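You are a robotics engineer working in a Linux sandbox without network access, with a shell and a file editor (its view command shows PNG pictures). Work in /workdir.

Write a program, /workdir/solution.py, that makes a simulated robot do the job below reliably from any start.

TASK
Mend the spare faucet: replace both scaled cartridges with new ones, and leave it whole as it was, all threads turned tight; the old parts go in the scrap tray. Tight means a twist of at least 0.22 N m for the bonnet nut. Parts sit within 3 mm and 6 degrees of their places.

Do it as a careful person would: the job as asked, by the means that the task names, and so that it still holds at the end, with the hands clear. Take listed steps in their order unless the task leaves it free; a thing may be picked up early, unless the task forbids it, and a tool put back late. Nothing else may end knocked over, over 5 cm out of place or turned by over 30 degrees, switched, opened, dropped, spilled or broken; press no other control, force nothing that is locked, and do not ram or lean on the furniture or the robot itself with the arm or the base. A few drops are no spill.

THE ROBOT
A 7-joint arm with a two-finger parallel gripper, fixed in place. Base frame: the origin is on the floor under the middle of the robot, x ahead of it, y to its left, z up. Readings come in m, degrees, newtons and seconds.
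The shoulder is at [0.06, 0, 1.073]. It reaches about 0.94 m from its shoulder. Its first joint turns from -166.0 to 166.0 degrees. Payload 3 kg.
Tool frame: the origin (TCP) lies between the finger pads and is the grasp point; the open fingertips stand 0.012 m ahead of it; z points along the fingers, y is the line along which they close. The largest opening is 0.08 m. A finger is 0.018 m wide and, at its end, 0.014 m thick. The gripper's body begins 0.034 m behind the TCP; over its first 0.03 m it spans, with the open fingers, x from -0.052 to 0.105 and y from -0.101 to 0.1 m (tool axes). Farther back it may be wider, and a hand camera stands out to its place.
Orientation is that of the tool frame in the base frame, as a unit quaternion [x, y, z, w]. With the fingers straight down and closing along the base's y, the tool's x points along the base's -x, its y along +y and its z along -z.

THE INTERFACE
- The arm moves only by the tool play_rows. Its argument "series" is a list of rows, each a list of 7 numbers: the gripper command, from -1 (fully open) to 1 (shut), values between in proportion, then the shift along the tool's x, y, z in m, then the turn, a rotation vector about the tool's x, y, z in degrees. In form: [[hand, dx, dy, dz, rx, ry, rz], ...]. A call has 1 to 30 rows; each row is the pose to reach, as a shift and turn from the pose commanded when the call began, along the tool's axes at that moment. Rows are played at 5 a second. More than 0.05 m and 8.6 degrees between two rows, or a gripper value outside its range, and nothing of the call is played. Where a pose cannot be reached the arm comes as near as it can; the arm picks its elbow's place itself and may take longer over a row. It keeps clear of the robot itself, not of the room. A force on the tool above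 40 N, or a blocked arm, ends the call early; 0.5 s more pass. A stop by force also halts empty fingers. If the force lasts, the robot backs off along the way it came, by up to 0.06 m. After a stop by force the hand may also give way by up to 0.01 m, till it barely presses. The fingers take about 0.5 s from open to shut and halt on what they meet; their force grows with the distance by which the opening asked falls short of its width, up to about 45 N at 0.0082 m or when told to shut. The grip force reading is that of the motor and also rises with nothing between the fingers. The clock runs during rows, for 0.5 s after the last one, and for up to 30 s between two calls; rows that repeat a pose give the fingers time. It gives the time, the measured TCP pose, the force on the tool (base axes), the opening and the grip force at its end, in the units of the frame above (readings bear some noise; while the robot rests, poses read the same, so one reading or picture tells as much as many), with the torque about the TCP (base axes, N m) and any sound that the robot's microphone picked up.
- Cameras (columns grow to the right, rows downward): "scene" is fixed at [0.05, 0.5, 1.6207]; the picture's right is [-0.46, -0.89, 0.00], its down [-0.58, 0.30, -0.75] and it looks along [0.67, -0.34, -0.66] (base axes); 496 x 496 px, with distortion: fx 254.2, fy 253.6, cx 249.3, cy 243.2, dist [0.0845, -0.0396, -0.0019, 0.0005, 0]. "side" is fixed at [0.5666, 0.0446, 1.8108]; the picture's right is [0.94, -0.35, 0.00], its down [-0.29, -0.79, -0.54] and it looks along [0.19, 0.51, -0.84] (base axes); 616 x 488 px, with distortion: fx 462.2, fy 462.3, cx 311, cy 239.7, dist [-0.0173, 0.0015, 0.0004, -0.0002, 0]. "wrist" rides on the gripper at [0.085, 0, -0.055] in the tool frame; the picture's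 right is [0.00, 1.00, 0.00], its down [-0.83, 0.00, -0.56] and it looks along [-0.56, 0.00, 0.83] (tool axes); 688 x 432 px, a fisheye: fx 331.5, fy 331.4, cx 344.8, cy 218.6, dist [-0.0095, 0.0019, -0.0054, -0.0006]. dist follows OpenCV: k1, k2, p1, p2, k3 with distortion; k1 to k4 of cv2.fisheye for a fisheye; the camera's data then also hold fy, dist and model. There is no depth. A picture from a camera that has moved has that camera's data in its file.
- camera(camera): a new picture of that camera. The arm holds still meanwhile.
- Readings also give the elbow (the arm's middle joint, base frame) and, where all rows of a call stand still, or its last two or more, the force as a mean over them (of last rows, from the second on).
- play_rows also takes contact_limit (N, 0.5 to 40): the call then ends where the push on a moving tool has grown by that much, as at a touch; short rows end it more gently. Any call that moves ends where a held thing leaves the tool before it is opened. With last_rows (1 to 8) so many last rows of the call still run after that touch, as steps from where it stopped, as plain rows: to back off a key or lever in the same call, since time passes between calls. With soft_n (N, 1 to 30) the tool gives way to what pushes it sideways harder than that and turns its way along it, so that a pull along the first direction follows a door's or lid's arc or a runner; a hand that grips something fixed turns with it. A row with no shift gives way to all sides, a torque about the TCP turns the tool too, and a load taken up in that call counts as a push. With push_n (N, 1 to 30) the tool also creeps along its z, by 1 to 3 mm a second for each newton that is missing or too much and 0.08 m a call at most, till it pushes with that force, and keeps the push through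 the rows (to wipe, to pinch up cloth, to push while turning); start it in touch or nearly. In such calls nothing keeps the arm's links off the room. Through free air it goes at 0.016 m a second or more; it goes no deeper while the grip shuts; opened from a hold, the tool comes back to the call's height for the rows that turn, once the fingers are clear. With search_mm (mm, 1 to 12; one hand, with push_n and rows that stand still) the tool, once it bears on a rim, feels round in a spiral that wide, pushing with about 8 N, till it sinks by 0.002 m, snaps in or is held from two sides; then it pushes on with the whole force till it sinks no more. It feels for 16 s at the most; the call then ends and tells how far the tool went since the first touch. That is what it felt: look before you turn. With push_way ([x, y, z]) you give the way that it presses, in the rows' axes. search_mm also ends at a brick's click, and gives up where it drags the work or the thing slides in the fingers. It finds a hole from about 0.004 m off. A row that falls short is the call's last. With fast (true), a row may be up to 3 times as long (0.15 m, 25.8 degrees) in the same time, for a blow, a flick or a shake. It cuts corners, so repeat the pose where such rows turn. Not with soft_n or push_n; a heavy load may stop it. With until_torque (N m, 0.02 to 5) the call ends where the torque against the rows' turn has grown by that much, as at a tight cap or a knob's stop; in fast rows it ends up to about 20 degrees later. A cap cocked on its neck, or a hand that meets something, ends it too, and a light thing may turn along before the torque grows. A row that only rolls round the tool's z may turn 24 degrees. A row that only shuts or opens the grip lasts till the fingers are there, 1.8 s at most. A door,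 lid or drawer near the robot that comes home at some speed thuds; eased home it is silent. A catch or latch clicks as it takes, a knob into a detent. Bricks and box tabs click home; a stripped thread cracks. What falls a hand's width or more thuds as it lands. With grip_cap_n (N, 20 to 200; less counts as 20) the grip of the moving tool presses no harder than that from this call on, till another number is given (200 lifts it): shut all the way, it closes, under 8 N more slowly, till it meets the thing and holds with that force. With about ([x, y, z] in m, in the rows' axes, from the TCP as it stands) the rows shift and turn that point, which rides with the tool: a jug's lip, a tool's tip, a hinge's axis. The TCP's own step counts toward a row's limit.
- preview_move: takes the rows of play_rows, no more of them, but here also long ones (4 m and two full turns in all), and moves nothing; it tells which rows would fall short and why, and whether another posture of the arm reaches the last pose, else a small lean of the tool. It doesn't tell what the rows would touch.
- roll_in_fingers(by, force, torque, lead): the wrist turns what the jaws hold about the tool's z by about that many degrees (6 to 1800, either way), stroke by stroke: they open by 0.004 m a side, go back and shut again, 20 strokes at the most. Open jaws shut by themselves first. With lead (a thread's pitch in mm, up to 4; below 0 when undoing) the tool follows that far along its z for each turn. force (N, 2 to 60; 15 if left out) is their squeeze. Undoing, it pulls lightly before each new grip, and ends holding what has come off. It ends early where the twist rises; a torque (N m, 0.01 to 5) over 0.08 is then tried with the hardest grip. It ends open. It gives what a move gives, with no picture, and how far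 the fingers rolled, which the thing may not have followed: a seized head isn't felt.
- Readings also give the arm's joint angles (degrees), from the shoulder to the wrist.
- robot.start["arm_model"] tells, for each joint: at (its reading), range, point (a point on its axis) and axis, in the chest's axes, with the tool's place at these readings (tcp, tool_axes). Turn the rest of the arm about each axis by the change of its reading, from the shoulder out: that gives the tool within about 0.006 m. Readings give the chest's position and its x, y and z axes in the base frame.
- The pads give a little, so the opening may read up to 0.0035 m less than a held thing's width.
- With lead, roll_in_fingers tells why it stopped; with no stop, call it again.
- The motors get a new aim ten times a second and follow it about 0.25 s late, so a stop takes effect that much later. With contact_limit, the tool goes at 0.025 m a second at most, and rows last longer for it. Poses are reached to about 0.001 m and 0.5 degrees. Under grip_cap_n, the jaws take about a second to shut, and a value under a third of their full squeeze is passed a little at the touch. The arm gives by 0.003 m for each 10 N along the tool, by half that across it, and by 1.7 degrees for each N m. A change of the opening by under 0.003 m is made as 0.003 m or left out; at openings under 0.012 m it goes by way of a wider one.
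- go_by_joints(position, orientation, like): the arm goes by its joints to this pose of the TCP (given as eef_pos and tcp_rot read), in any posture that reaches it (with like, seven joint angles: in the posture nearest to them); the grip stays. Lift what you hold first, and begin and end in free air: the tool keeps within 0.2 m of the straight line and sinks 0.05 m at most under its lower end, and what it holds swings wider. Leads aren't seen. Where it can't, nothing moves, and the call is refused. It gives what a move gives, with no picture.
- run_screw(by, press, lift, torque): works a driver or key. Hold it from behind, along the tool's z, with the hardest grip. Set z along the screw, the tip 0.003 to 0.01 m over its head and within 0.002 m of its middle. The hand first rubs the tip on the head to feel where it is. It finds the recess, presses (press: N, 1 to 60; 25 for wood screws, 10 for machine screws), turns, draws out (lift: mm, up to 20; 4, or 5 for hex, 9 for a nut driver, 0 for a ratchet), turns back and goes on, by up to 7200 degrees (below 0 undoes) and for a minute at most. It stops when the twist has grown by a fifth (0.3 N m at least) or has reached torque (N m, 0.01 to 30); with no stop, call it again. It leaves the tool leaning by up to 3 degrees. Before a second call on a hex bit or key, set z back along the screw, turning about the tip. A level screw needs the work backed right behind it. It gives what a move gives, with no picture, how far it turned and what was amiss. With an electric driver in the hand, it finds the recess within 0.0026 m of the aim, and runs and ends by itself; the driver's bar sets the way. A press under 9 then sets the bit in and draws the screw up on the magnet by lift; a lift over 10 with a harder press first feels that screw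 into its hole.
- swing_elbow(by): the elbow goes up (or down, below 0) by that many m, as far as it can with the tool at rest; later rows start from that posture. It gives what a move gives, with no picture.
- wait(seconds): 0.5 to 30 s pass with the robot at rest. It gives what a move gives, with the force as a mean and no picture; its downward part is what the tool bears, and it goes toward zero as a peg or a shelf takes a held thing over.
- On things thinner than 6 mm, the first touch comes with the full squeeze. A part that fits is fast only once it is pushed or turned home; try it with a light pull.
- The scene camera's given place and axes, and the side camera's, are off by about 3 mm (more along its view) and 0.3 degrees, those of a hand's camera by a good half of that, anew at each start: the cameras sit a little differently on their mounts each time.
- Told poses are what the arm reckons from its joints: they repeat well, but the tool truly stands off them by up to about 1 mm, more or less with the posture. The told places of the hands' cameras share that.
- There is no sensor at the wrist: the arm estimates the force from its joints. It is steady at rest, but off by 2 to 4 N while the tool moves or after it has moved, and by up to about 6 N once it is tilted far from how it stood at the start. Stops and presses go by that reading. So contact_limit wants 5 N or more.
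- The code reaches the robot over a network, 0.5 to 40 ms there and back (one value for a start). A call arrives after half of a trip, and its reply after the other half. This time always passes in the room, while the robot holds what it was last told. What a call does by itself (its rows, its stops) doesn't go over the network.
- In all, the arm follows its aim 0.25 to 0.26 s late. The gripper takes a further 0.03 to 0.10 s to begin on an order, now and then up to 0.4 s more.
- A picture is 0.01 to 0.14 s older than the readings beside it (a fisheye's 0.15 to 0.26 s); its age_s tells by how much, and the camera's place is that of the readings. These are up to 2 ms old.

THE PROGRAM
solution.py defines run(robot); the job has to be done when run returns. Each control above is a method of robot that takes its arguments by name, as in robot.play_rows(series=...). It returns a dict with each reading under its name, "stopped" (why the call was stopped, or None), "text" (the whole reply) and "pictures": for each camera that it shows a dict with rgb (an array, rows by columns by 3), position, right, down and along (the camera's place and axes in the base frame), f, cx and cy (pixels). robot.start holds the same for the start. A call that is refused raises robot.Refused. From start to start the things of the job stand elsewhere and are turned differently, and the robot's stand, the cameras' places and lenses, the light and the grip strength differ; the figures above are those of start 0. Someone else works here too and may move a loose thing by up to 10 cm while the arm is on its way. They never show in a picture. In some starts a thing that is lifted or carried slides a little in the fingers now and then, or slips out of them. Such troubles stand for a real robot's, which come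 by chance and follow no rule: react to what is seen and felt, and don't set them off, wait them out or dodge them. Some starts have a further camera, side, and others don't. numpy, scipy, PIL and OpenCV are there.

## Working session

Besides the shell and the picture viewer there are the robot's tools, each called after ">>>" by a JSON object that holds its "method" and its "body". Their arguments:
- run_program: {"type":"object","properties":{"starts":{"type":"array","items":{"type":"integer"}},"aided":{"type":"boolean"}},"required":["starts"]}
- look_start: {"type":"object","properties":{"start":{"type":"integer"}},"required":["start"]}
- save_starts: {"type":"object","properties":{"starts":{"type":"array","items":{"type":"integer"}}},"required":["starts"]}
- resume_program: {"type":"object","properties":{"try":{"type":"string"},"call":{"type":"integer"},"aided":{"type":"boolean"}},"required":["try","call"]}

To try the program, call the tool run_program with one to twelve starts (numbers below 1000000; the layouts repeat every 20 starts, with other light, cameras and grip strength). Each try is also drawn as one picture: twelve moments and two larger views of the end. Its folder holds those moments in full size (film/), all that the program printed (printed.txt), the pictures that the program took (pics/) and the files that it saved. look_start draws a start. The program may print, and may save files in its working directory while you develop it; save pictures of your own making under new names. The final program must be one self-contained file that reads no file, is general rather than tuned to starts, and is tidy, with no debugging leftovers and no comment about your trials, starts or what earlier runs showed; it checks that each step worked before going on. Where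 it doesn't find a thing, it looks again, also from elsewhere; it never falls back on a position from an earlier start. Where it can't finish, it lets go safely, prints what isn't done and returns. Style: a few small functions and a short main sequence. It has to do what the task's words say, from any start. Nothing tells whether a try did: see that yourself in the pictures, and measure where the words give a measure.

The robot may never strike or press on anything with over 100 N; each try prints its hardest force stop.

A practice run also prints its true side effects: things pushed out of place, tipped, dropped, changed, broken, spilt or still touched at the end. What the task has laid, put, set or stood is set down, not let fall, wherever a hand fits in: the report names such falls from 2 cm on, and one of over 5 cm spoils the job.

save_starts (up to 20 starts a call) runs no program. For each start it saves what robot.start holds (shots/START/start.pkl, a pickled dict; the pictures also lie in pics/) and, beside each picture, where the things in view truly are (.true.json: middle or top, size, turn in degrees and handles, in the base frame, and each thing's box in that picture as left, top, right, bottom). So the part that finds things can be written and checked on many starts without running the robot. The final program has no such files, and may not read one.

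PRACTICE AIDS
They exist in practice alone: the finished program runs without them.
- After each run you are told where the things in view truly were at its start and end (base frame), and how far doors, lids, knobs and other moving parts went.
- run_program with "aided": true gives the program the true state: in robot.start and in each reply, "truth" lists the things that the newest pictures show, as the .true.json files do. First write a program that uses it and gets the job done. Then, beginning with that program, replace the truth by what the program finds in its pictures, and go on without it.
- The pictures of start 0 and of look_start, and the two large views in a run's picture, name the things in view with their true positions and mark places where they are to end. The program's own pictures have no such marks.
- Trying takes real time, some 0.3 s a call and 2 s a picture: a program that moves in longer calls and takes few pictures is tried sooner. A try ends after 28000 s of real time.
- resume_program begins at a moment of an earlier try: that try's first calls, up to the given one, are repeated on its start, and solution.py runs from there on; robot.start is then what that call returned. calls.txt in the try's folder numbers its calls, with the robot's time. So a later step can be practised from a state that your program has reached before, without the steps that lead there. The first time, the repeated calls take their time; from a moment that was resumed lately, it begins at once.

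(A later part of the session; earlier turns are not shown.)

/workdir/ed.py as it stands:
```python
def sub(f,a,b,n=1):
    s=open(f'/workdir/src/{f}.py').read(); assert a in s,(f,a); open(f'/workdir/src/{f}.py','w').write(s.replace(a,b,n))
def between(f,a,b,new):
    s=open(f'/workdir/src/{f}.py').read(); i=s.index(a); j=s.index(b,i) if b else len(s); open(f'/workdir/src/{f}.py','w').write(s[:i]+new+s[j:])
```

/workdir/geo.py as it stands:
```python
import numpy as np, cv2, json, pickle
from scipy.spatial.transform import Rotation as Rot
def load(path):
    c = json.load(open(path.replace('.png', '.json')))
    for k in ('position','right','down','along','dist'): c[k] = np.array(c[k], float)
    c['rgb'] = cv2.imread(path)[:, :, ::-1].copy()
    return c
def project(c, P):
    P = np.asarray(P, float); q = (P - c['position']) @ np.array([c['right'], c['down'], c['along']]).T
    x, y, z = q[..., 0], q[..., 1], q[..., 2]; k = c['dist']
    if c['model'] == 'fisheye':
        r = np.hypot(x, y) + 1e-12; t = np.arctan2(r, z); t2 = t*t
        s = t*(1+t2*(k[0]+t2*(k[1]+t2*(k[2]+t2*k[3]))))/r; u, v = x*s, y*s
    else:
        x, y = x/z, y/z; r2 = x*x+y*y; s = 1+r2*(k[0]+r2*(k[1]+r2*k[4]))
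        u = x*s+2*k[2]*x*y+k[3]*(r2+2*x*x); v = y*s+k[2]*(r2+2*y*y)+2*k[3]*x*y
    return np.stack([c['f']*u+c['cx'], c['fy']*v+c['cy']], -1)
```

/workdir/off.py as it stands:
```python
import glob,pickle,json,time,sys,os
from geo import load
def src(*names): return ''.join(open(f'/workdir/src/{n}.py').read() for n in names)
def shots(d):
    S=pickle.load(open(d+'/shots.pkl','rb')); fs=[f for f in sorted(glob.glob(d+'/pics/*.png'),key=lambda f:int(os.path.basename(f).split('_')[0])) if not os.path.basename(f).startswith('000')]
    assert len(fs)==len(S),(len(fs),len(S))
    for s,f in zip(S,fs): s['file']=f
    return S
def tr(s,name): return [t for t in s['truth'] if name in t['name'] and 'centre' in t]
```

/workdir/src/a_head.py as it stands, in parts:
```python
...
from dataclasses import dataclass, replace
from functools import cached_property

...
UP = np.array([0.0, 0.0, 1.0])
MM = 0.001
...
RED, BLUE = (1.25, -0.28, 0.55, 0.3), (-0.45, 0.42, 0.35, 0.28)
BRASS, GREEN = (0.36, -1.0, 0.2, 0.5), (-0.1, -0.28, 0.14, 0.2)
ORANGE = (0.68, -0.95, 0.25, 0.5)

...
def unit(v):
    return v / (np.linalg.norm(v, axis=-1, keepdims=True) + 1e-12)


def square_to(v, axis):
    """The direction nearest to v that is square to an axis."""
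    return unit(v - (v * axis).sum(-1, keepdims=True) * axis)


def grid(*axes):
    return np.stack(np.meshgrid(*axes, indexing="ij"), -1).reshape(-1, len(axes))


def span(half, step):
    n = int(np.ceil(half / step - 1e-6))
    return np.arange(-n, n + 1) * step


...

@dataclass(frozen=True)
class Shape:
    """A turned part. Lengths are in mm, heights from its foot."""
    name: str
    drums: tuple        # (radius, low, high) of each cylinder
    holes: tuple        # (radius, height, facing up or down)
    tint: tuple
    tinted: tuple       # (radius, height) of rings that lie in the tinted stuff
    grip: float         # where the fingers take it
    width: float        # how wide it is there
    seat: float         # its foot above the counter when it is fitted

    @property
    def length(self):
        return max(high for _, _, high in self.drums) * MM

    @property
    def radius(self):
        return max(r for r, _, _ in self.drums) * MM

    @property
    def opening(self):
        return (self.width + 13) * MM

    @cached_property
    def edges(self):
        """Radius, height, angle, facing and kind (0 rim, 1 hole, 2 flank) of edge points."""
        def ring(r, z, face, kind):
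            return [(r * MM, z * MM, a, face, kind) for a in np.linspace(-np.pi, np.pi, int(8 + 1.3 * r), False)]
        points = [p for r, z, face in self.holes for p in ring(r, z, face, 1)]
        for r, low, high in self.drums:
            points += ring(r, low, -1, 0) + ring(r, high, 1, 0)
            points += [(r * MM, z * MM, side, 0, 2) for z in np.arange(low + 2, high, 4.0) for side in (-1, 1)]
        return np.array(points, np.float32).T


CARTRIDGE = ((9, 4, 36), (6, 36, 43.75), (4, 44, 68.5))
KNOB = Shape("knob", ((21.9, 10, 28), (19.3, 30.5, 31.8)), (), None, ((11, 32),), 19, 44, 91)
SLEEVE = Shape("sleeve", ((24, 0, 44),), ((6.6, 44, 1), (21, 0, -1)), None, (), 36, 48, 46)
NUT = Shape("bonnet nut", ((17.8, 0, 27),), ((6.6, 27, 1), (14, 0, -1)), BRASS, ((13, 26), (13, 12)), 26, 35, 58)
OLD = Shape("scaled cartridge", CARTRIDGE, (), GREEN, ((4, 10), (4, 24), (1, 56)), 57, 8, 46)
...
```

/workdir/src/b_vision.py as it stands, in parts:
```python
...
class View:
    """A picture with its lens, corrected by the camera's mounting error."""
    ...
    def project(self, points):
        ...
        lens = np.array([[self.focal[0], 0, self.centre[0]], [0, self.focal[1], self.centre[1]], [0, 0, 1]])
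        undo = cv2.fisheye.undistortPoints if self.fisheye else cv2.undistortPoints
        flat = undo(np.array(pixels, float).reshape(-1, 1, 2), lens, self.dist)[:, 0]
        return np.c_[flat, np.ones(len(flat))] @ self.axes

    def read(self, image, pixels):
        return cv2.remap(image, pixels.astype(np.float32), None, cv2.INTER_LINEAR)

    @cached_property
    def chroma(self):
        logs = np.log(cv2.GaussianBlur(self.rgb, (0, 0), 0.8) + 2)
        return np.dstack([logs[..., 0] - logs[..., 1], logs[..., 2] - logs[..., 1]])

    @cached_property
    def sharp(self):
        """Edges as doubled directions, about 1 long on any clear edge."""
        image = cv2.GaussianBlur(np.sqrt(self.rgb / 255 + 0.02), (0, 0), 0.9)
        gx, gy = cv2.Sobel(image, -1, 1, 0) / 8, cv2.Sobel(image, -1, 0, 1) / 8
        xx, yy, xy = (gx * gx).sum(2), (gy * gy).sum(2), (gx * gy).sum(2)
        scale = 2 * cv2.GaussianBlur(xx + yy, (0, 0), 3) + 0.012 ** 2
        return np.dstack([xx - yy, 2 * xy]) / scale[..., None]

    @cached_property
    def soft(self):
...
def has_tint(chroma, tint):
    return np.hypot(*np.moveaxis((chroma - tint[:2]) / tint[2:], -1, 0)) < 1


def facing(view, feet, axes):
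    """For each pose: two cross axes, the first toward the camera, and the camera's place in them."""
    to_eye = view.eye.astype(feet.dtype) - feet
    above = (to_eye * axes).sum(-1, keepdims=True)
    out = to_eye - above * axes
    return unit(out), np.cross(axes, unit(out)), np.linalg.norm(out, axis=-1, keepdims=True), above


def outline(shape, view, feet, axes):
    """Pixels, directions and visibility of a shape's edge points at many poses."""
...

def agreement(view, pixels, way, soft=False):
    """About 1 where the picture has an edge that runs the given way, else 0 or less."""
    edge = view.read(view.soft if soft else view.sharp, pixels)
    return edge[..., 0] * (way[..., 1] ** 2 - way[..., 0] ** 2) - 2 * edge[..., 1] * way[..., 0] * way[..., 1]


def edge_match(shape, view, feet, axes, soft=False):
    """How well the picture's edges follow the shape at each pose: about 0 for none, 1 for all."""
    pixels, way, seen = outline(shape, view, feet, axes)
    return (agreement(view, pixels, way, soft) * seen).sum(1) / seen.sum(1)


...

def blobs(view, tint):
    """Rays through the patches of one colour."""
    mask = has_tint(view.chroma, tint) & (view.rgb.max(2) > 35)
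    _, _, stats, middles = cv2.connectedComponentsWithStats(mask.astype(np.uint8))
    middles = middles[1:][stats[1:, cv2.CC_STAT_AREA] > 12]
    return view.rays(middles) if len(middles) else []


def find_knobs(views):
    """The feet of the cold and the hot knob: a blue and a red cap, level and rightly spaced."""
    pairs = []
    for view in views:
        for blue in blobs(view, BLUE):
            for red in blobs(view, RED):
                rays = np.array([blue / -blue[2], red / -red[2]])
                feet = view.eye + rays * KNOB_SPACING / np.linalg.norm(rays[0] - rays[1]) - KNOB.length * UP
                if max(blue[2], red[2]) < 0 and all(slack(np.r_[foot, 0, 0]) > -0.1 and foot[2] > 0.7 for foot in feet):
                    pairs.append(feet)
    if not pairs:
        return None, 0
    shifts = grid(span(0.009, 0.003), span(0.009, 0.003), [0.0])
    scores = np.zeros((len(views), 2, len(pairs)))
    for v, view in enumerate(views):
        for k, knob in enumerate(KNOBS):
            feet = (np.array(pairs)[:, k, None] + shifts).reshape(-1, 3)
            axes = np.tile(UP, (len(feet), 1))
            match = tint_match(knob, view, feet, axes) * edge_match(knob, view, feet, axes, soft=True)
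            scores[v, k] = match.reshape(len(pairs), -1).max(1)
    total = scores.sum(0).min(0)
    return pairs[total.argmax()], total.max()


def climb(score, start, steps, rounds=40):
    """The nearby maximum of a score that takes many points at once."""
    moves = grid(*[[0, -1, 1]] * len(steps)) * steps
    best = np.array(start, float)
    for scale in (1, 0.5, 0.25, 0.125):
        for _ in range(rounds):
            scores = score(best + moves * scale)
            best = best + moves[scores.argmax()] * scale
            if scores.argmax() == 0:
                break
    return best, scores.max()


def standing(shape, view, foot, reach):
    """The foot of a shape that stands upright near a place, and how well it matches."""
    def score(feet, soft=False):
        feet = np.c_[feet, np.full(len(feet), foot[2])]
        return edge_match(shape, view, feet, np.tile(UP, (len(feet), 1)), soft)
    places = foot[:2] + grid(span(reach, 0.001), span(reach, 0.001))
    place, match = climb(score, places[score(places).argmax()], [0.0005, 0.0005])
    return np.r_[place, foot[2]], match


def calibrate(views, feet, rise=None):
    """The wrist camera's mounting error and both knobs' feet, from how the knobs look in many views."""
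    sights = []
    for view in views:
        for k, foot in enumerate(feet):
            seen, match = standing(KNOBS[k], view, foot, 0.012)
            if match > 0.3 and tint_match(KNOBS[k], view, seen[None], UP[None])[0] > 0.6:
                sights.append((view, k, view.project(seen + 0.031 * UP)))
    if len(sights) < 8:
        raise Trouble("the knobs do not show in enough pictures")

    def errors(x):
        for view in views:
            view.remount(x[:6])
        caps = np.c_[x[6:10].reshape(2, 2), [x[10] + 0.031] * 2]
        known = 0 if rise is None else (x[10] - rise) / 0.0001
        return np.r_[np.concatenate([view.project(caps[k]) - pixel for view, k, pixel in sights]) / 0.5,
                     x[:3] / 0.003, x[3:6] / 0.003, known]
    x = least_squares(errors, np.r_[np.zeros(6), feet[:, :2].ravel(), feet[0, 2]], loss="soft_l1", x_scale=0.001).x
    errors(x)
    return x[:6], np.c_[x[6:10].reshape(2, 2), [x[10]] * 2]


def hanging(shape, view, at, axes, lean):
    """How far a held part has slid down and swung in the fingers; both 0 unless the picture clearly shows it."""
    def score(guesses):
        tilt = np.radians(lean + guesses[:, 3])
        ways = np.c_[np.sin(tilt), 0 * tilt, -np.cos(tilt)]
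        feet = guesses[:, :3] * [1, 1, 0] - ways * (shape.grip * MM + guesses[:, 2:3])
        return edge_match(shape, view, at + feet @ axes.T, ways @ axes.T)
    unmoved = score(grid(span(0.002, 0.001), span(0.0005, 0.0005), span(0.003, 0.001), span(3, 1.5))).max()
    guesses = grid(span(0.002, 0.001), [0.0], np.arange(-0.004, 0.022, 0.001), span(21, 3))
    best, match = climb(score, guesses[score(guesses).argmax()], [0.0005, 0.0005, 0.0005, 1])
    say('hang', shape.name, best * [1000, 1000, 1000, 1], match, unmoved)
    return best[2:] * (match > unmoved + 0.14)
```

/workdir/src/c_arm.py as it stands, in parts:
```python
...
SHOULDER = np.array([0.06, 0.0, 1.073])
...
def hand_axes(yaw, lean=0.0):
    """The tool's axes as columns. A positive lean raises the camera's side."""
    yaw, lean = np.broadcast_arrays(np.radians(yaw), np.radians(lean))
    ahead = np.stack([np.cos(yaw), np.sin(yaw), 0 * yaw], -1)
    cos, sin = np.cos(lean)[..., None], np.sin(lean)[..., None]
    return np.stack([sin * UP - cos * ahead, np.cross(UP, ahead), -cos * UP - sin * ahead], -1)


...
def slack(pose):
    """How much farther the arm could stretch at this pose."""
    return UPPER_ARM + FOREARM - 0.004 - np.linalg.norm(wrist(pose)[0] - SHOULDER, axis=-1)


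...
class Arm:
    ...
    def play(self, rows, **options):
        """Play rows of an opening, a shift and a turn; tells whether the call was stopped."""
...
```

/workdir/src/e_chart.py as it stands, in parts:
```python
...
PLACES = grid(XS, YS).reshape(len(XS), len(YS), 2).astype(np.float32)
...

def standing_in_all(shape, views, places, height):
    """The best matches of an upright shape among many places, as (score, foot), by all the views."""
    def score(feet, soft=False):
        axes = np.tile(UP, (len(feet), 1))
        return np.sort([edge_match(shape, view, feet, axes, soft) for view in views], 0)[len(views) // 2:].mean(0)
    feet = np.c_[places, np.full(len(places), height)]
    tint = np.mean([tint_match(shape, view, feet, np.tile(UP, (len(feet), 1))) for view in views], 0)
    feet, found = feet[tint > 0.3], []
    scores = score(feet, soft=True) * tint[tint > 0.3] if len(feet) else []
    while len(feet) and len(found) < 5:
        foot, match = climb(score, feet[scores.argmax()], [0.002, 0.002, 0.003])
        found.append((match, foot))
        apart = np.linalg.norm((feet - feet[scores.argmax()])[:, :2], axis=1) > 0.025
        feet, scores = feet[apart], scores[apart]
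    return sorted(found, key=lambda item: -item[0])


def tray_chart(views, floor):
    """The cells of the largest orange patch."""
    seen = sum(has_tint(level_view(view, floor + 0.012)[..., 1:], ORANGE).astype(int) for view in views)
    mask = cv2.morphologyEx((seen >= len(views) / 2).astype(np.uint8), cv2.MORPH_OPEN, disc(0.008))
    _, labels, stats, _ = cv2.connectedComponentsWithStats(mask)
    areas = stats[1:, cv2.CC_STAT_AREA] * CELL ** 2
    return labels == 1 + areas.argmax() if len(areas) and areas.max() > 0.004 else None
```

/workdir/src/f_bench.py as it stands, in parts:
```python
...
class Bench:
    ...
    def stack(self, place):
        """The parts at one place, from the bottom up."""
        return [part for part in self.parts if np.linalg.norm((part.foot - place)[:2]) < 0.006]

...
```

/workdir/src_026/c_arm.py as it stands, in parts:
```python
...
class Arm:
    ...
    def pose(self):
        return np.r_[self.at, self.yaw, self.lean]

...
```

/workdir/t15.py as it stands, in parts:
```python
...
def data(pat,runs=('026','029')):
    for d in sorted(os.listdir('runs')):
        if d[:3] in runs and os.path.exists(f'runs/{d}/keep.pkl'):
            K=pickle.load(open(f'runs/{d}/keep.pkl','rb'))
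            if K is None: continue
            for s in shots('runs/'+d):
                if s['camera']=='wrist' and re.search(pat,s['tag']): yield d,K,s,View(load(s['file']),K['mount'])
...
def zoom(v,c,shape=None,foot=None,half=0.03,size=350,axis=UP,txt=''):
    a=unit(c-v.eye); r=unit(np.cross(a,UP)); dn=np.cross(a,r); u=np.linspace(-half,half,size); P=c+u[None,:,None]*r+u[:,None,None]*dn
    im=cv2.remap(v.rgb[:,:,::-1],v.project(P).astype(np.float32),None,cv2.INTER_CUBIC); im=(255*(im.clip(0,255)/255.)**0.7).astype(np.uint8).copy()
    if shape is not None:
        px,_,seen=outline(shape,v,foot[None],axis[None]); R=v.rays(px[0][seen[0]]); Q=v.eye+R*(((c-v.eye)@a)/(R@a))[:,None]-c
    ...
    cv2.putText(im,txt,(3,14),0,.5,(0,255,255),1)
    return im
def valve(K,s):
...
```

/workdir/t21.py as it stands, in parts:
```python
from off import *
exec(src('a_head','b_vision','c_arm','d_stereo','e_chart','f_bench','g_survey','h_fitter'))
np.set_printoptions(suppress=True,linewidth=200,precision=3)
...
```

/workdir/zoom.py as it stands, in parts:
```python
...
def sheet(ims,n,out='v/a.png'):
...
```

View /workdir/v/a.png

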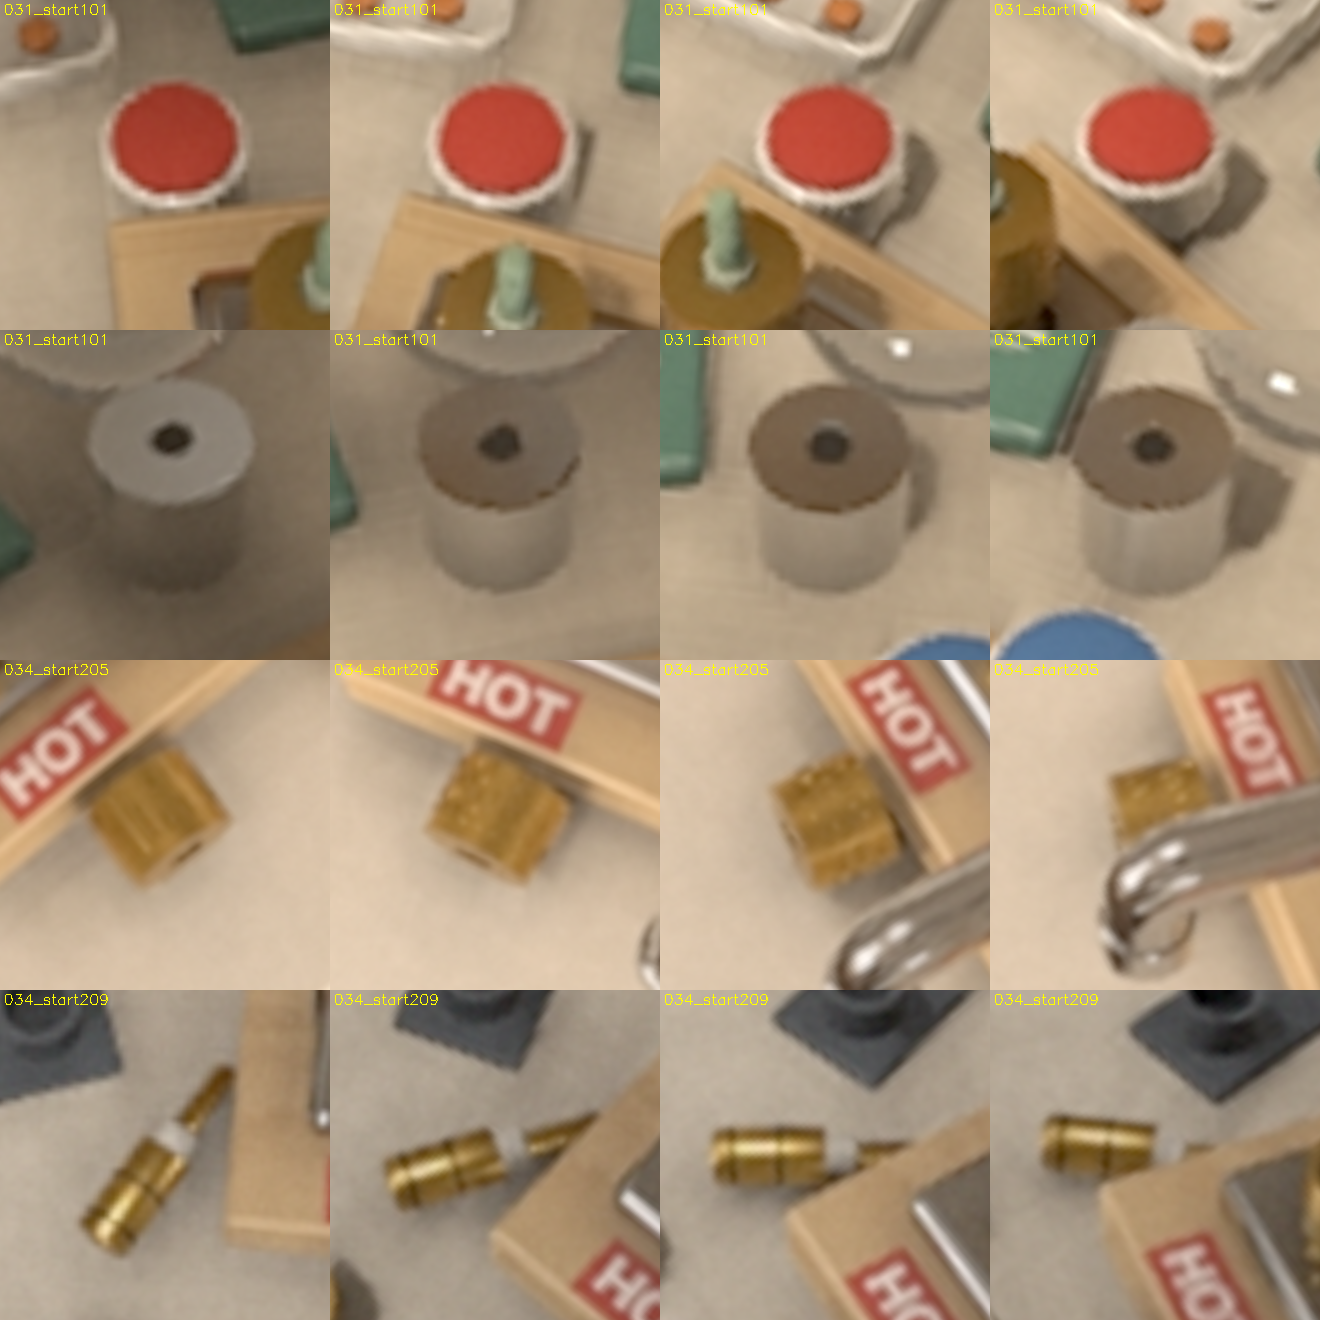

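```bash
cd /workdir; cp -r src src_034; cat runs/03[14]*/log.txt | grep ' see ' | python3 -c "
import sys,re,collections
D=collections.defaultdict(list)
for l in sys.stdin:
    m=re.search(r'see (.*?) \[.*, ([\d.]+)\] moved.*match ([\d.]+)',l); D[m.group(1).replace('hot ','').replace('cold ',''),float(m.group(2))>.89].append(float(m.group(3)))
for k,v in D.items(): print(k,len(v),sorted(v)[:5])"
python3 - <<'EOF'
from ed import *
sub('a_head','from functools import cached_property','from functools import cached_property, partial')
sub('a_head','ORANGE = (0.68, -0.95, 0.25, 0.5)','ORANGE = (0.73, -0.85, 0.33, 0.6)')
sub('a_head','''def grid(*axes):''','''def pointing(heading, tilt):
    """The direction that leans from straight up toward a heading."""
    heading, tilt = np.broadcast_arrays(np.radians(heading), np.radians(tilt))
    return np.stack([np.sin(tilt) * np.cos(heading), np.sin(tilt) * np.sin(heading), np.cos(tilt)], -1)


def in_batches(function, rows, size=2000):
    return np.concatenate([function(some) for some in np.array_split(rows, len(rows) // size + 1)])


def grid(*axes):''')
between('a_head','@dataclass(frozen=True)',None,'''@dataclass(frozen=True)
class Shape:
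    """A turned part. Lengths are in mm, heights from its lower end.

    Its pose is the place that it rests on (x, y, z), the heading of its top, and its tilt.
    """
    name: str
    drums: tuple        # (radius, low, high) of each cylinder
    holes: tuple        # (radius, height, facing up or down)
    tint: tuple
    core: tuple         # (radius, height) of rings that lie in the tinted stuff
    grip: float         # where the fingers take it
    width: float        # how wide it is there
    seat: float         # its height above the counter when it is fitted

    @property
    def length(self):
        return max(high for _, _, high in self.drums) * MM

    @property
    def radius(self):
        return max(r for r, _, _ in self.drums) * MM

    @property
    def slender(self):
        return self.length > 4 * self.radius

    def rise(self, tilt):
        """How high its middle is above what it rests on."""
        return np.abs(np.cos(np.radians(tilt))) * self.length / 2 + np.abs(np.sin(np.radians(tilt))) * self.radius

    def placed(self, poses):
        """Its lower end and its axis at each pose."""
        axes = pointing(poses[..., 3], poses[..., 4])
        return poses[..., :3] + self.rise(poses[..., 4:]) * UP - axes * self.length / 2, axes

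    @cached_property
    def edges(self):
        """Radius, height, angle, facing and kind (0 rim, 1 hole, 2 flank) of edge points."""
        def ring(r, z, face, kind):
            return [(r * MM, z * MM, a, face, kind) for a in np.linspace(-np.pi, np.pi, int(8 + 1.3 * r), False)]
        points = [p for r, z, face in self.holes for p in ring(r, z, face, 1)]
        for r, low, high in self.drums:
            points += ring(r, low, -1, 0) + ring(r, high, 1, 0)
            points += [(r * MM, z * MM, side, 0, 2) for z in np.arange(low + 2, high, 4.0) for side in (-1, 1)]
        return np.array(points, np.float32).T


STEM = ((6, 36, 43.75), (4, 44, 68.5))
OLD = Shape("scaled cartridge", ((9, 4, 36), *STEM), (), GREEN, ((4, 10), (4, 24), (1, 56)), 57, 8, 46)
NEW = replace(OLD, name="new cartridge", tint=BRASS, drums=(*OLD.drums, (9, 20.6, 21.4), (7, 0, 0.2)))
IN_HOLDER = replace(NEW, drums=((13.25, 2, 18), (9, 23, 36), *STEM), holes=((10.5, 18, 1),), core=((4, 30), (1, 56)))
BOSS = Shape("valve body", ((13.55, 13, 24.25),), ((10.5, 24, 1),), BRASS, ((12, 24),), 0, 0, 46)
NUT = Shape("bonnet nut", ((17.8, 0, 27),), ((6.6, 27, 1), (14, 0, -1)), BRASS, ((13, 26), (13, 12)), 26, 35, 58)
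SLEEVE = Shape("sleeve", ((23.75, 0, 44),), ((6.2, 44, 1), (21, 0, -1)), None, ((15, 12), (15, 40)), 36, 47.5, 46)
KNOB = Shape("knob", ((21.9, 10, 28), (19.3, 30.5, 31.8)), (), None, ((11, 32),), 24, 43.5, 91)
TRIM = Shape("knob and sleeve", ((23.75, 1.5, 46.5), (22, 54.75, 74.5), (19.5, 76.2, 76.8)), ((21, 0, -1),),
             None, ((11, 77),), 47.5, 47, 46)
KNOBS, TRIMS = ([replace(shape, name=f"{side} {shape.name}", tint=tint) for side, tint in (("cold", BLUE), ("hot", RED))]
                for shape in (KNOB, TRIM))
KNOB_SPACING = 0.150
KNOB_HEIGHT = 0.034
HOLDER_FLOOR = 0.006
PITCH = 0.002 / 360     # of the nut's thread, for each degree
''')

# ---- vision
sub('b_vision','''    @cached_property
    def chroma(self):
        logs = np.log(cv2.GaussianBlur(self.rgb, (0, 0), 0.8) + 2)
        return np.dstack([logs[..., 0] - logs[..., 1], logs[..., 2] - logs[..., 1]])
''','''    @cached_property
    def logs(self):
        return np.log(cv2.GaussianBlur(self.rgb, (0, 0), 0.8) + 2)

    @cached_property
    def chroma(self):
        return self.logs[..., ::2] - self.logs[..., 1:2]
''')
between('b_vision','def facing(view','def agreement','''def outline(shape, view, poses):
    """Pixels, directions and visibility of a shape's edge points at many poses."""
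    r, z, angle, face, kind = shape.edges
    ends, axes = (v[:, None].astype(np.float32) for v in shape.placed(poses))
    to_eye = view.eye.astype(np.float32) - ends
    near = square_to(to_eye, axes)
    side, away, above = np.cross(axes, near), (to_eye * near).sum(-1), (to_eye * axes).sum(-1)
    angle = np.where(kind == 2, angle * np.arccos(r / np.maximum(away, r)), angle)
    cos, sin = np.cos(angle)[..., None], np.sin(angle)[..., None]
    points = ends + z[:, None] * axes + r[:, None] * (cos * near + sin * side)
    along = np.where((kind == 2)[:, None], axes, cos * side - sin * near)
    pixels = view.project(points)
    seen = (face * (above - z) > 0) | ((kind != 1) & (away * cos[..., 0] > 0.99 * r))
    return pixels, unit(view.project(points + 0.0005 * along) - pixels), seen


''')
between('b_vision','def edge_match','def blobs','''def better_half(scores):
    """The mean over the better half of the views: the others may have the thing hidden."""
    return np.sort(scores, 0)[len(scores) // 2:].mean(0)


def edge_match(shape, views, poses, soft=False):
    """How well the pictures' edges follow the shape at each pose: about 0 for none, 1 for all."""
    def score(view, some):
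        pixels, way, seen = outline(shape, view, some)
        return (agreement(view, pixels, way, soft) * seen).sum(1) / seen.sum(1)
    return better_half([in_batches(partial(score, view), poses) for view in views])


def read_core(shape, view, image, poses):
    """What an image shows at points inside the shape, at each pose."""
    def read(some):
        ends, axes = shape.placed(some)
        side = pointing(some[:, 3] + 90, 90)
        points = [ends + MM * (z * axes + r * (np.cos(a) * side + np.sin(a) * np.cross(axes, side)))
                  for r, z in shape.core for a in np.arange(6) * np.pi / 3]
        return view.read(image, view.project(np.stack(points, 1)))
    return in_batches(read, poses)


def tint_match(shape, views, poses):
    """The share of the shape that shows its colour, at each pose."""
    return better_half([has_tint(read_core(shape, view, view.chroma, poses), shape.tint).mean(1) for view in views])


def novelty(shape, views, earlier, poses):
    """The share of the shape that looks different from earlier pictures, at each pose."""
    changes = [read_core(shape, now, now.logs, poses) - read_core(shape, then, then.logs, poses)
               for now, then in zip(views, earlier)]
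    return better_half([(np.abs(change).max(2) > 0.15).mean(1) for change in changes])


''')
between('b_vision','    shifts = grid(span(0.009','    total = scores','''    shifts = grid(span(0.009, 0.003), span(0.009, 0.003), [0.0])
    scores = np.zeros((len(views), 2, len(pairs)))
    for v, view in enumerate(views):
        for k, knob in enumerate(KNOBS):
            poses = upright((np.array(pairs)[:, k, None] + shifts).reshape(-1, 3))
            match = tint_match(knob, [view], poses) * edge_match(knob, [view], poses, soft=True)
            scores[v, k] = match.reshape(len(pairs), -1).max(1)
''')
sub('b_vision','def find_knobs','''def upright(places):
    return np.concatenate([places, 0 * places[..., :2]], -1)


def find_knobs''')
sub('b_vision','all(slack(np.r_[foot, 0, 0]) > -0.1 and foot[2] > 0.7 for foot in feet)','slack(upright(feet)).min() > -0.1 and feet[:, 2].min() > 0.7')
sub('b_vision','moves = grid(*[[0, -1, 1]] * len(steps)) * steps','moves = grid(*[[0, -step, step] if step else [0] for step in steps])')
between('b_vision','def standing','def calibrate','''def fit(shape, views, pose, reach):
    """The pose near a given one, and at its height, at which a shape matches best; and how well."""
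    lying, score = pose[4] == 90, partial(edge_match, shape, views)
    poses = pose + grid(span(reach, 0.001), span(reach, 0.001), [0], span(24 * lying, 8), [0])
    return climb(score, poses[score(poses).argmax()], [0.0005, 0.0005, 0, 2 * lying, 0])


def search(shape, views, poses, likely, play=0.0):
    """The best matches of a shape among the likely ones of many poses, as (pose, match); heights may be off by some play."""
    poses, likely, found = poses[likely > 0.4], likely[likely > 0.4], []
    scores = edge_match(shape, views, poses, soft=True) * likely if len(poses) else []
    while len(poses) and len(found) < 5:
        best = poses[scores.argmax()]
        found.append(climb(partial(edge_match, shape, views), best, [0.002, 0.002, play, 6 * (best[4] == 90), 0]))
        apart = np.linalg.norm((poses - best) / [0.02, 0.02, 0.02, 60, 60], axis=1) > 1
        poses, scores = poses[apart], scores[apart]
    return found


''')
sub('b_vision','''            seen, match = standing(KNOBS[k], view, foot, 0.012)
            if match > 0.3 and tint_match(KNOBS[k], view, seen[None], UP[None])[0] > 0.6:
                sights.append((view, k, view.project(seen + 0.031 * UP)))''','''            seen, match = fit(KNOBS[k], [view], upright(foot), 0.012)
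            if match > 0.3 and tint_match(KNOBS[k], [view], seen[None])[0] > 0.6:
                sights.append((view, k, view.project(seen[:3] + 0.031 * UP)))''')
between('b_vision','\n\ndef hanging',None,'')
sub('c_arm','''    yaw, lean = np.broadcast_arrays(np.radians(yaw), np.radians(lean))
    ahead = np.stack([np.cos(yaw), np.sin(yaw), 0 * yaw], -1)
    cos, sin = np.cos(lean)[..., None], np.sin(lean)[..., None]
    return np.stack([sin * UP - cos * ahead, np.cross(UP, ahead), -cos * UP - sin * ahead], -1)
''','''    x, z = -pointing(yaw, lean + 90), -pointing(yaw, lean)
    return np.stack([x, np.cross(z, x), z], -1)
''')
between('e_chart','def standing_in_all','def tray_chart','')
EOF
cat > t28.py <<'EOF'
from off import *
from multiprocessing import Pool
exec(src('a_head','b_vision','c_arm','d_stereo','e_chart'))
np.set_printoptions(suppress=True,linewidth=200,precision=3)
def job(d):
    cv2.setNumThreads(1)
    K=pickle.load(open(f'runs/{d}/keep.pkl','rb')); S=shots('runs/'+d); V=[View(load(s['file']),K['mount']) for s in S[:12]]; fl=K['feet'][0,2]-0.091
    T={tuple(t['centre']) for s in S[:12] for t in tr(s,'brass')}
    P=PLACES[::2,::2].reshape(-1,2); P=P[(np.linalg.norm(P-K['feet'].mean(0)[:2],axis=1)<0.42)&(np.linalg.norm(P-SHOULDER[:2],axis=1)<.96)]
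    P=P[np.linalg.norm(P[:,None]-K['feet'][:,:2],axis=2).min(1)>.04]
    out=[];t=time.time()
    for n in (8,12):
        F=[]
        for sh,r in ((NEW,0),(IN_HOLDER,.006)):
            poses=upright(np.c_[P,np.full(len(P),fl+r)]); F+=search(sh,V[:n],poses,tint_match(sh,V[:n],poses))
        F.sort(key=lambda f:-f[1]); o=[]
        for p,m in F[:5]:
            e=min((p[:3]-np.array(c)+.034*UP for c in T),key=np.linalg.norm)*1000
            o.append('%.2f %s'%(m,'ok%.1f'%np.hypot(*e[:2]) if np.abs(e).max()<3 else 'alt' if np.abs(e).max()<15 else 'FALSE'))
        out.append(' '.join(o))
    return d,' || '.join(out),'%.0fs'%(time.time()-t)
D=[d for d in sorted(os.listdir('runs')) if d[:3] in ('026','027','028','034')]
with Pool(2) as p:
    for r in p.imap(job,D): print(*r,flush=True)
EOF
python3 t28.py
```

```text
('knob and sleeve', True) 27 [0.5899, 0.6133, 0.616, 0.6272, 0.6369]
('bonnet nut', True) 43 [0.5001, 0.5004, 0.5041, 0.5278, 0.5289]
('scaled cartridge', True) 26 [0.3799, 0.4121, 0.4524, 0.459, 0.4735]
('new cartridge', False) 24 [0.306, 0.3121, 0.3313, 0.3473, 0.3721]
('valve body', True) 21 [0.4644, 0.5076, 0.5391, 0.5407, 0.5446]
('bonnet nut', False) 19 [0.0934, 0.1006, 0.6158, 0.6589, 0.6972]
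('new cartridge', True) 33 [0.2276, 0.2376, 0.243, 0.2563, 0.2577]
('knob and sleeve', False) 17 [0.53, 0.5414, 0.5782, 0.5797, 0.6478]
026_start1 0.49 ok1.3 0.40 ok1.3 0.26 alt 0.20 FALSE 0.17 alt || 0.47 ok1.3 0.40 ok1.0 0.23 alt 0.19 FALSE 0.16 alt 7s
026_start11 0.50 ok1.9 0.28 ok1.3 0.23 alt 0.20 alt 0.12 FALSE || 0.48 ok1.8 0.32 ok1.8 0.21 alt 0.21 alt 0.11 FALSE 5s
026_start18 0.43 ok0.8 0.41 ok0.7 0.22 alt 0.19 FALSE 0.17 alt || 0.43 ok0.6 0.40 ok0.8 0.19 alt 0.17 FALSE 0.14 alt 7s
027_start0 0.25 ok0.8 0.23 alt 0.21 ok2.0 0.19 alt 0.12 FALSE || 0.30 ok1.3 0.30 ok1.5 0.23 alt 0.21 alt 0.11 FALSE 6s
027_start2 0.42 ok0.7 0.39 ok0.6 0.23 alt 0.20 alt 0.17 FALSE || 0.42 ok0.6 0.40 ok0.5 0.20 alt 0.16 alt 0.16 FALSE 6s
027_start3 0.44 ok0.4 0.40 ok0.7 0.23 alt 0.18 alt 0.17 FALSE || 0.44 ok0.9 0.40 ok1.0 0.21 alt 0.15 FALSE 0.15 alt 7s
027_start4 0.47 ok0.8 0.45 ok0.9 0.19 alt 0.18 alt 0.12 FALSE || 0.48 ok1.0 0.44 ok0.8 0.19 alt 0.18 alt 0.10 FALSE 6s
027_start5 0.43 ok0.7 0.40 ok0.5 0.25 alt 0.20 alt 0.15 FALSE || 0.44 ok0.7 0.43 ok0.6 0.22 alt 0.18 FALSE 0.17 alt 6s
027_start6 0.38 ok0.6 0.27 ok1.3 0.23 alt 0.20 alt 0.14 FALSE || 0.37 ok0.7 0.29 ok1.7 0.23 alt 0.19 alt 0.13 FALSE 5s
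027_start7 0.56 ok2.4 0.47 ok0.9 0.25 alt 0.25 alt 0.18 FALSE || 0.55 ok2.8 0.47 ok1.3 0.23 alt 0.21 alt 0.17 FALSE 5s
027_start8 0.50 ok1.0 0.48 ok1.8 0.26 alt 0.25 alt 0.22 FALSE || 0.51 ok1.0 0.45 ok1.7 0.23 alt 0.21 FALSE 0.20 alt 5s
027_start9 0.39 ok0.5 0.28 ok0.9 0.25 alt 0.19 alt 0.16 FALSE || 0.41 ok0.7 0.32 ok1.1 0.25 alt 0.17 alt 0.15 FALSE 5s
028_start10 0.52 ok0.8 0.41 ok0.8 0.22 alt 0.20 alt 0.17 FALSE || 0.54 ok0.7 0.47 ok0.9 0.20 alt 0.19 alt 0.14 FALSE 6s
028_start12 0.47 ok0.8 0.28 ok0.0 0.26 alt 0.21 alt 0.17 FALSE || 0.47 ok0.3 0.31 ok0.2 0.25 alt 0.20 alt 0.16 FALSE 5s
028_start13 0.37 ok1.3 0.20 ok1.5 0.18 alt 0.17 alt 0.13 FALSE || 0.40 ok1.3 0.23 ok0.5 0.17 alt 0.17 alt 0.12 FALSE 5s
028_start14 0.42 ok2.1 0.38 ok1.8 0.21 alt 0.15 alt 0.11 FALSE || 0.42 ok1.8 0.38 ok1.0 0.17 alt 0.15 alt 0.10 FALSE 4s
028_start15 0.43 ok1.6 0.43 ok0.8 0.20 alt 0.18 FALSE 0.17 alt || 0.45 ok1.6 0.43 ok1.0 0.19 alt 0.18 alt 0.17 FALSE 6s
028_start16 0.40 ok1.5 0.29 ok1.1 0.25 alt 0.21 alt 0.20 FALSE || 0.39 ok1.1 0.30 ok1.0 0.24 alt 0.19 FALSE 0.18 FALSE 8s
028_start17 0.49 ok0.8 0.27 ok1.0 0.23 alt 0.21 alt 0.19 FALSE || 0.48 ok0.7 0.29 ok0.9 0.23 alt 0.19 alt 0.18 FALSE 4s
028_start19 0.52 ok0.6 0.47 ok0.4 0.22 alt 0.21 alt 0.20 FALSE || 0.51 ok0.5 0.47 ok0.4 0.20 alt 0.19 FALSE 0.19 FALSE 7s
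034_start200 0.27 ok1.8 0.24 ok1.8 0.23 alt 0.20 alt 0.12 FALSE || 0.30 ok2.0 0.30 ok2.9 0.21 alt 0.16 alt 0.12 FALSE 5s
034_start201 0.41 ok0.8 0.33 ok1.3 0.22 alt 0.19 FALSE 0.18 FALSE || 0.40 ok0.4 0.35 ok0.4 0.20 FALSE 0.20 alt 0.13 alt 6s
034_start203 0.42 ok0.4 0.41 ok0.8 0.20 alt 0.19 alt 0.18 FALSE || 0.43 ok0.8 0.40 ok0.4 0.18 alt 0.17 FALSE 0.14 alt 5s
034_start204 0.57 ok0.7 0.53 ok0.2 0.22 alt 0.21 alt 0.12 FALSE || 0.58 ok0.9 0.51 ok0.8 0.22 alt 0.20 alt 0.11 FALSE 5s
034_start205 0.45 ok1.8 0.39 ok2.5 0.25 alt 0.18 FALSE 0.17 FALSE || 0.44 ok1.8 0.39 ok2.2 0.22 alt 0.17 alt 0.17 FALSE 6s
034_start206 0.43 ok0.6 0.28 ok1.9 0.25 alt 0.23 alt 0.15 FALSE || 0.41 ok0.7 0.33 ok1.8 0.24 alt 0.22 alt 0.13 FALSE 5s
034_start207 0.57 ok1.5 0.51 ok0.6 0.26 alt 0.24 alt 0.17 FALSE || 0.56 ok1.3 0.51 ok0.8 0.24 alt 0.16 FALSE 0.16 alt 4s
034_start208 0.50 ok0.6 0.48 ok0.9 0.31 alt 0.27 alt 0.19 FALSE || 0.49 ok0.8 0.46 ok1.0 0.27 alt 0.24 alt 0.20 FALSE 7s
034_start209 0.39 ok0.3 0.28 ok1.0 0.23 alt 0.17 FALSE 0.15 alt || 0.42 ok0.3 0.33 ok1.0 0.23 alt 0.15 FALSE 0.14 FALSE 6s
034_start210 0.43 ok1.8 0.34 ok1.3 0.20 alt 0.17 alt 0.15 FALSE || 0.43 ok0.7 0.37 ok1.5 0.17 alt 0.16 alt 0.11 FALSE 4s
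034_start211 0.44 ok0.9 0.27 ok0.7 0.25 alt 0.20 alt 0.19 FALSE || 0.45 ok1.5 0.31 ok1.3 0.22 alt 0.22 alt 0.14 FALSE 6s
034_start212 0.54 ok1.9 0.30 ok1.9 0.27 alt 0.22 alt 0.17 FALSE || 0.55 ok2.1 0.36 ok1.8 0.25 alt 0.22 alt 0.15 FALSE 3s
```

```bash
cd /workdir; cat > t29.py <<'EOF'
from t15 import *
IN_VALVE=replace(NEW,drums=(*BOSS.drums,(9,27,36),*STEM),holes=BOSS.holes)
for pat,nm in (('offer bonnet','brass'),('grasp scaled','scaled')):
  R=[]
  for d,K,s,v in data(pat,('031','034')):
    ts=tr(s,nm)
    if not ts: continue
    t=min(ts,key=lambda t:np.linalg.norm(np.array(t['centre'][:2])-s['at'][:2])); f=np.array(t['centre'])-0.034*UP
    if np.linalg.norm(f[:2]-s['at'][:2])>0.02: continue
    f0=np.r_[valve(K,s),0,0]; row=[]
    for sh in (NEW if nm=='brass' else OLD,IN_VALVE):
        p,m=fit(sh,[v],f0,0.015); ax=Rotation.from_quat(s['rot']).as_matrix(); row+=[m,*((p[:3]-f)@ax*1000)[:2]]
    R.append(row)
  R=np.array(R); print(pat,len(R)); print('mean',R.mean(0).round(2),'\nstd',R.std(0).round(2),'\nmin',R.min(0).round(2),'\nmax',R.max(0).round(2), '\ndiff std',(R[:,1:3]-R[:,4:]).std(0).round(2))
EOF
python3 t29.py
```

```text
offer bonnet 33
mean [ 0.31  1.56 -0.01  0.33  0.24  0.22] 
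std [0.05 4.57 1.   0.08 1.35 0.99] 
min [ 0.21 -1.96 -1.33  0.18 -2.75 -1.2 ] 
max [ 0.38 15.97  2.64  0.47  4.27  2.75] 
diff std [3.46 0.51]
grasp scaled 26
mean [0.53 0.27 0.17 0.49 0.14 0.16] 
std [0.06 0.49 0.62 0.03 0.54 0.62] 
min [ 0.38 -0.59 -0.8   0.41 -0.9  -0.81] 
max [0.64 1.77 1.7  0.54 1.77 1.61] 
diff std [0.1  0.04]
```

```bash
cd /workdir; cat > t29.py <<'EOF'
from t15 import *
IN_VALVE=replace(NEW,drums=(*BOSS.drums,(9,27,36),*STEM),holes=BOSS.holes)
LOW=replace(NEW,drums=(*BOSS.drums,(9,27,36),STEM[0]),holes=BOSS.holes)
ims=[]
for d,K,s,v in data('offer bonnet',('031','034')):
    ts=tr(s,'brass')
    if not ts: continue
    t=min(ts,key=lambda t:np.linalg.norm(np.array(t['centre'][:2])-s['at'][:2])); f=np.array(t['centre'])-0.034*UP
    if np.linalg.norm(f[:2]-s['at'][:2])>0.02: continue
    f0=np.r_[valve(K,s),0,0]; row=[]
    for sh in (NEW,IN_VALVE,LOW,BOSS):
        p,m=fit(sh,[v],f0,0.015); ax=Rotation.from_quat(s['rot']).as_matrix(); row+=['%.2f %5.1f %5.1f |'%(m,*((p[:3]-f0[:3])@ax*1000)[:2])]
        if sh is IN_VALVE: q=p
    print(d[4:],s['call'],*row,'tilt',t['tilt'])
    if len(ims)<1 or d!=last:
        last=d; im=zoom(v,f+0.035*UP,half=0.045,size=330,txt=d+' '+str(s['call'])); ims.append(im)
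sheet(ims[:8],4)
EOF
python3 t29.py
```

```text
start102 155 0.30  -0.4  -0.3 | 0.40  -0.5   0.1 | 0.40  -0.4   0.5 | 0.54  -0.3   0.7 | tilt 1
start102 350 0.23  15.8   1.7 | 0.21   3.9   1.0 | 0.23  -0.2   0.3 | 0.34  -0.2   0.4 | tilt 3
start102 357 0.24  15.6   1.3 | 0.20   4.2   0.7 | 0.22  -0.3   0.4 | 0.34  -0.2   0.5 | tilt 3
start102 364 0.21  15.9   1.4 | 0.18   2.6   0.8 | 0.20  -0.5   0.6 | 0.29  -0.5   0.5 | tilt 2
start112 157 0.26   0.3  -1.6 | 0.29   0.4  -1.1 | 0.30   0.6  -0.7 | 0.45   0.7  -0.5 | tilt 2
start200 172 0.32  -0.6   2.0 | 0.44  -0.9   2.0 | 0.40  -0.9   2.0 | 0.51  -1.3   2.0 | tilt 2
start200 179 0.32  -0.3   2.0 | 0.45  -1.1   2.1 | 0.43  -1.1   2.1 | 0.57  -1.2   2.1 | tilt 2
start200 186 0.36  -0.7   2.0 | 0.43  -1.2   1.9 | 0.40  -1.2   1.9 | 0.54  -1.4   1.8 | tilt 2
start201 165 0.27  -1.7  -0.9 | 0.32  -1.6  -0.6 | 0.36  -1.6  -0.2 | 0.48  -1.5   0.2 | tilt 2
start201 172 0.26  -1.8  -0.8 | 0.30  -1.8  -0.4 | 0.34  -1.8  -0.3 | 0.50  -1.6   0.3 | tilt 2
start201 383 0.31  -0.3  -1.2 | 0.26  -0.6  -1.0 | 0.22  -0.7  -0.6 | 0.32  -1.0  -0.3 | tilt 1
start201 389 0.30  -0.4  -1.4 | 0.27  -0.7  -1.3 | 0.22  -0.7  -1.0 | 0.29  -1.3  -0.5 | tilt 1
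start201 394 0.26  -0.5  -1.6 | 0.24  -0.6  -1.4 | 0.20  -1.1  -0.8 | 0.29  -1.3  -0.5 | tilt 1
start201 400 0.29  -0.4  -1.6 | 0.26  -0.4  -1.6 | 0.21  -0.8  -1.1 | 0.28  -1.2  -0.8 | tilt 1
start203 163 0.26  -1.7  -0.7 | 0.28  -2.1  -0.5 | 0.31  -1.4   1.1 | 0.50  -1.3   1.2 | tilt 3
start204 167 0.35  -0.8  -0.6 | 0.36  -1.0  -0.4 | 0.37  -0.8   0.3 | 0.55  -0.6   0.7 | tilt 1
start204 174 0.37  -0.8  -0.7 | 0.38  -1.1  -0.2 | 0.38  -1.0   0.4 | 0.59  -0.9   0.6 | tilt 1
start204 181 0.34  -0.8  -0.7 | 0.37  -1.1  -0.3 | 0.39  -0.8   0.3 | 0.58  -0.7   0.6 | tilt 1
start204 188 0.38  -0.9  -0.3 | 0.40  -1.1   0.1 | 0.39  -1.2   0.5 | 0.58  -1.1   0.8 | tilt 1
start204 460 0.29   0.4  -0.2 | 0.34   0.3  -0.0 | 0.29   0.3   0.1 | 0.36   0.1   0.5 | tilt 0
start206 166 0.31  -1.3  -0.8 | 0.28  -1.1   0.8 | 0.32  -1.2   0.9 | 0.52  -1.1   1.0 | tilt 3
start206 173 0.31  -2.3  -0.5 | 0.28  -2.2   1.5 | 0.33  -2.2   1.2 | 0.51  -2.1   1.5 | tilt 3
start206 371 0.26  -1.8  -1.2 | 0.24  -3.2  -1.8 | 0.26  -1.8   0.1 | 0.42  -1.9   0.3 | tilt 3
start207 165 0.37  -0.7  -0.6 | 0.40  -0.9  -0.5 | 0.37  -0.9   0.1 | 0.57  -0.8   0.8 | tilt 1
start208 164 0.37   0.9  -0.8 | 0.41   0.8  -0.6 | 0.39   0.7  -0.4 | 0.46   0.6   0.0 | tilt 1
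start208 171 0.38   0.5  -1.0 | 0.43   0.1  -0.7 | 0.42   0.0  -0.6 | 0.48  -0.1  -0.1 | tilt 1
start210 164 0.29   0.2  -0.4 | 0.40   0.1  -0.2 | 0.39   0.2   0.1 | 0.55   0.5   0.2 | tilt 1
start210 371 0.29   0.2  -1.0 | 0.24  -0.0  -0.8 | 0.21  -0.0  -0.4 | 0.31  -0.2   0.0 | tilt 1
start210 377 0.24   0.1   0.3 | 0.23  -0.1   0.6 | 0.18   3.5   1.4 | 0.27  -0.5   1.3 | tilt 1
start212 166 0.35   1.0   0.5 | 0.41   0.8   0.7 | 0.36   0.8   1.1 | 0.46   0.7   1.3 | tilt 1
start212 172 0.38   1.1   0.1 | 0.42   0.6   0.4 | 0.39   0.6   0.8 | 0.52   0.6   0.9 | tilt 1
start212 177 0.36  -0.2   1.0 | 0.41  -0.4   1.3 | 0.40  -0.5   1.6 | 0.51  -0.5   1.9 | tilt 1
start212 182 0.37   0.0   0.3 | 0.47  -0.2   0.4 | 0.39  -0.1   0.6 | 0.47  -0.2   0.6 | tilt 0
```

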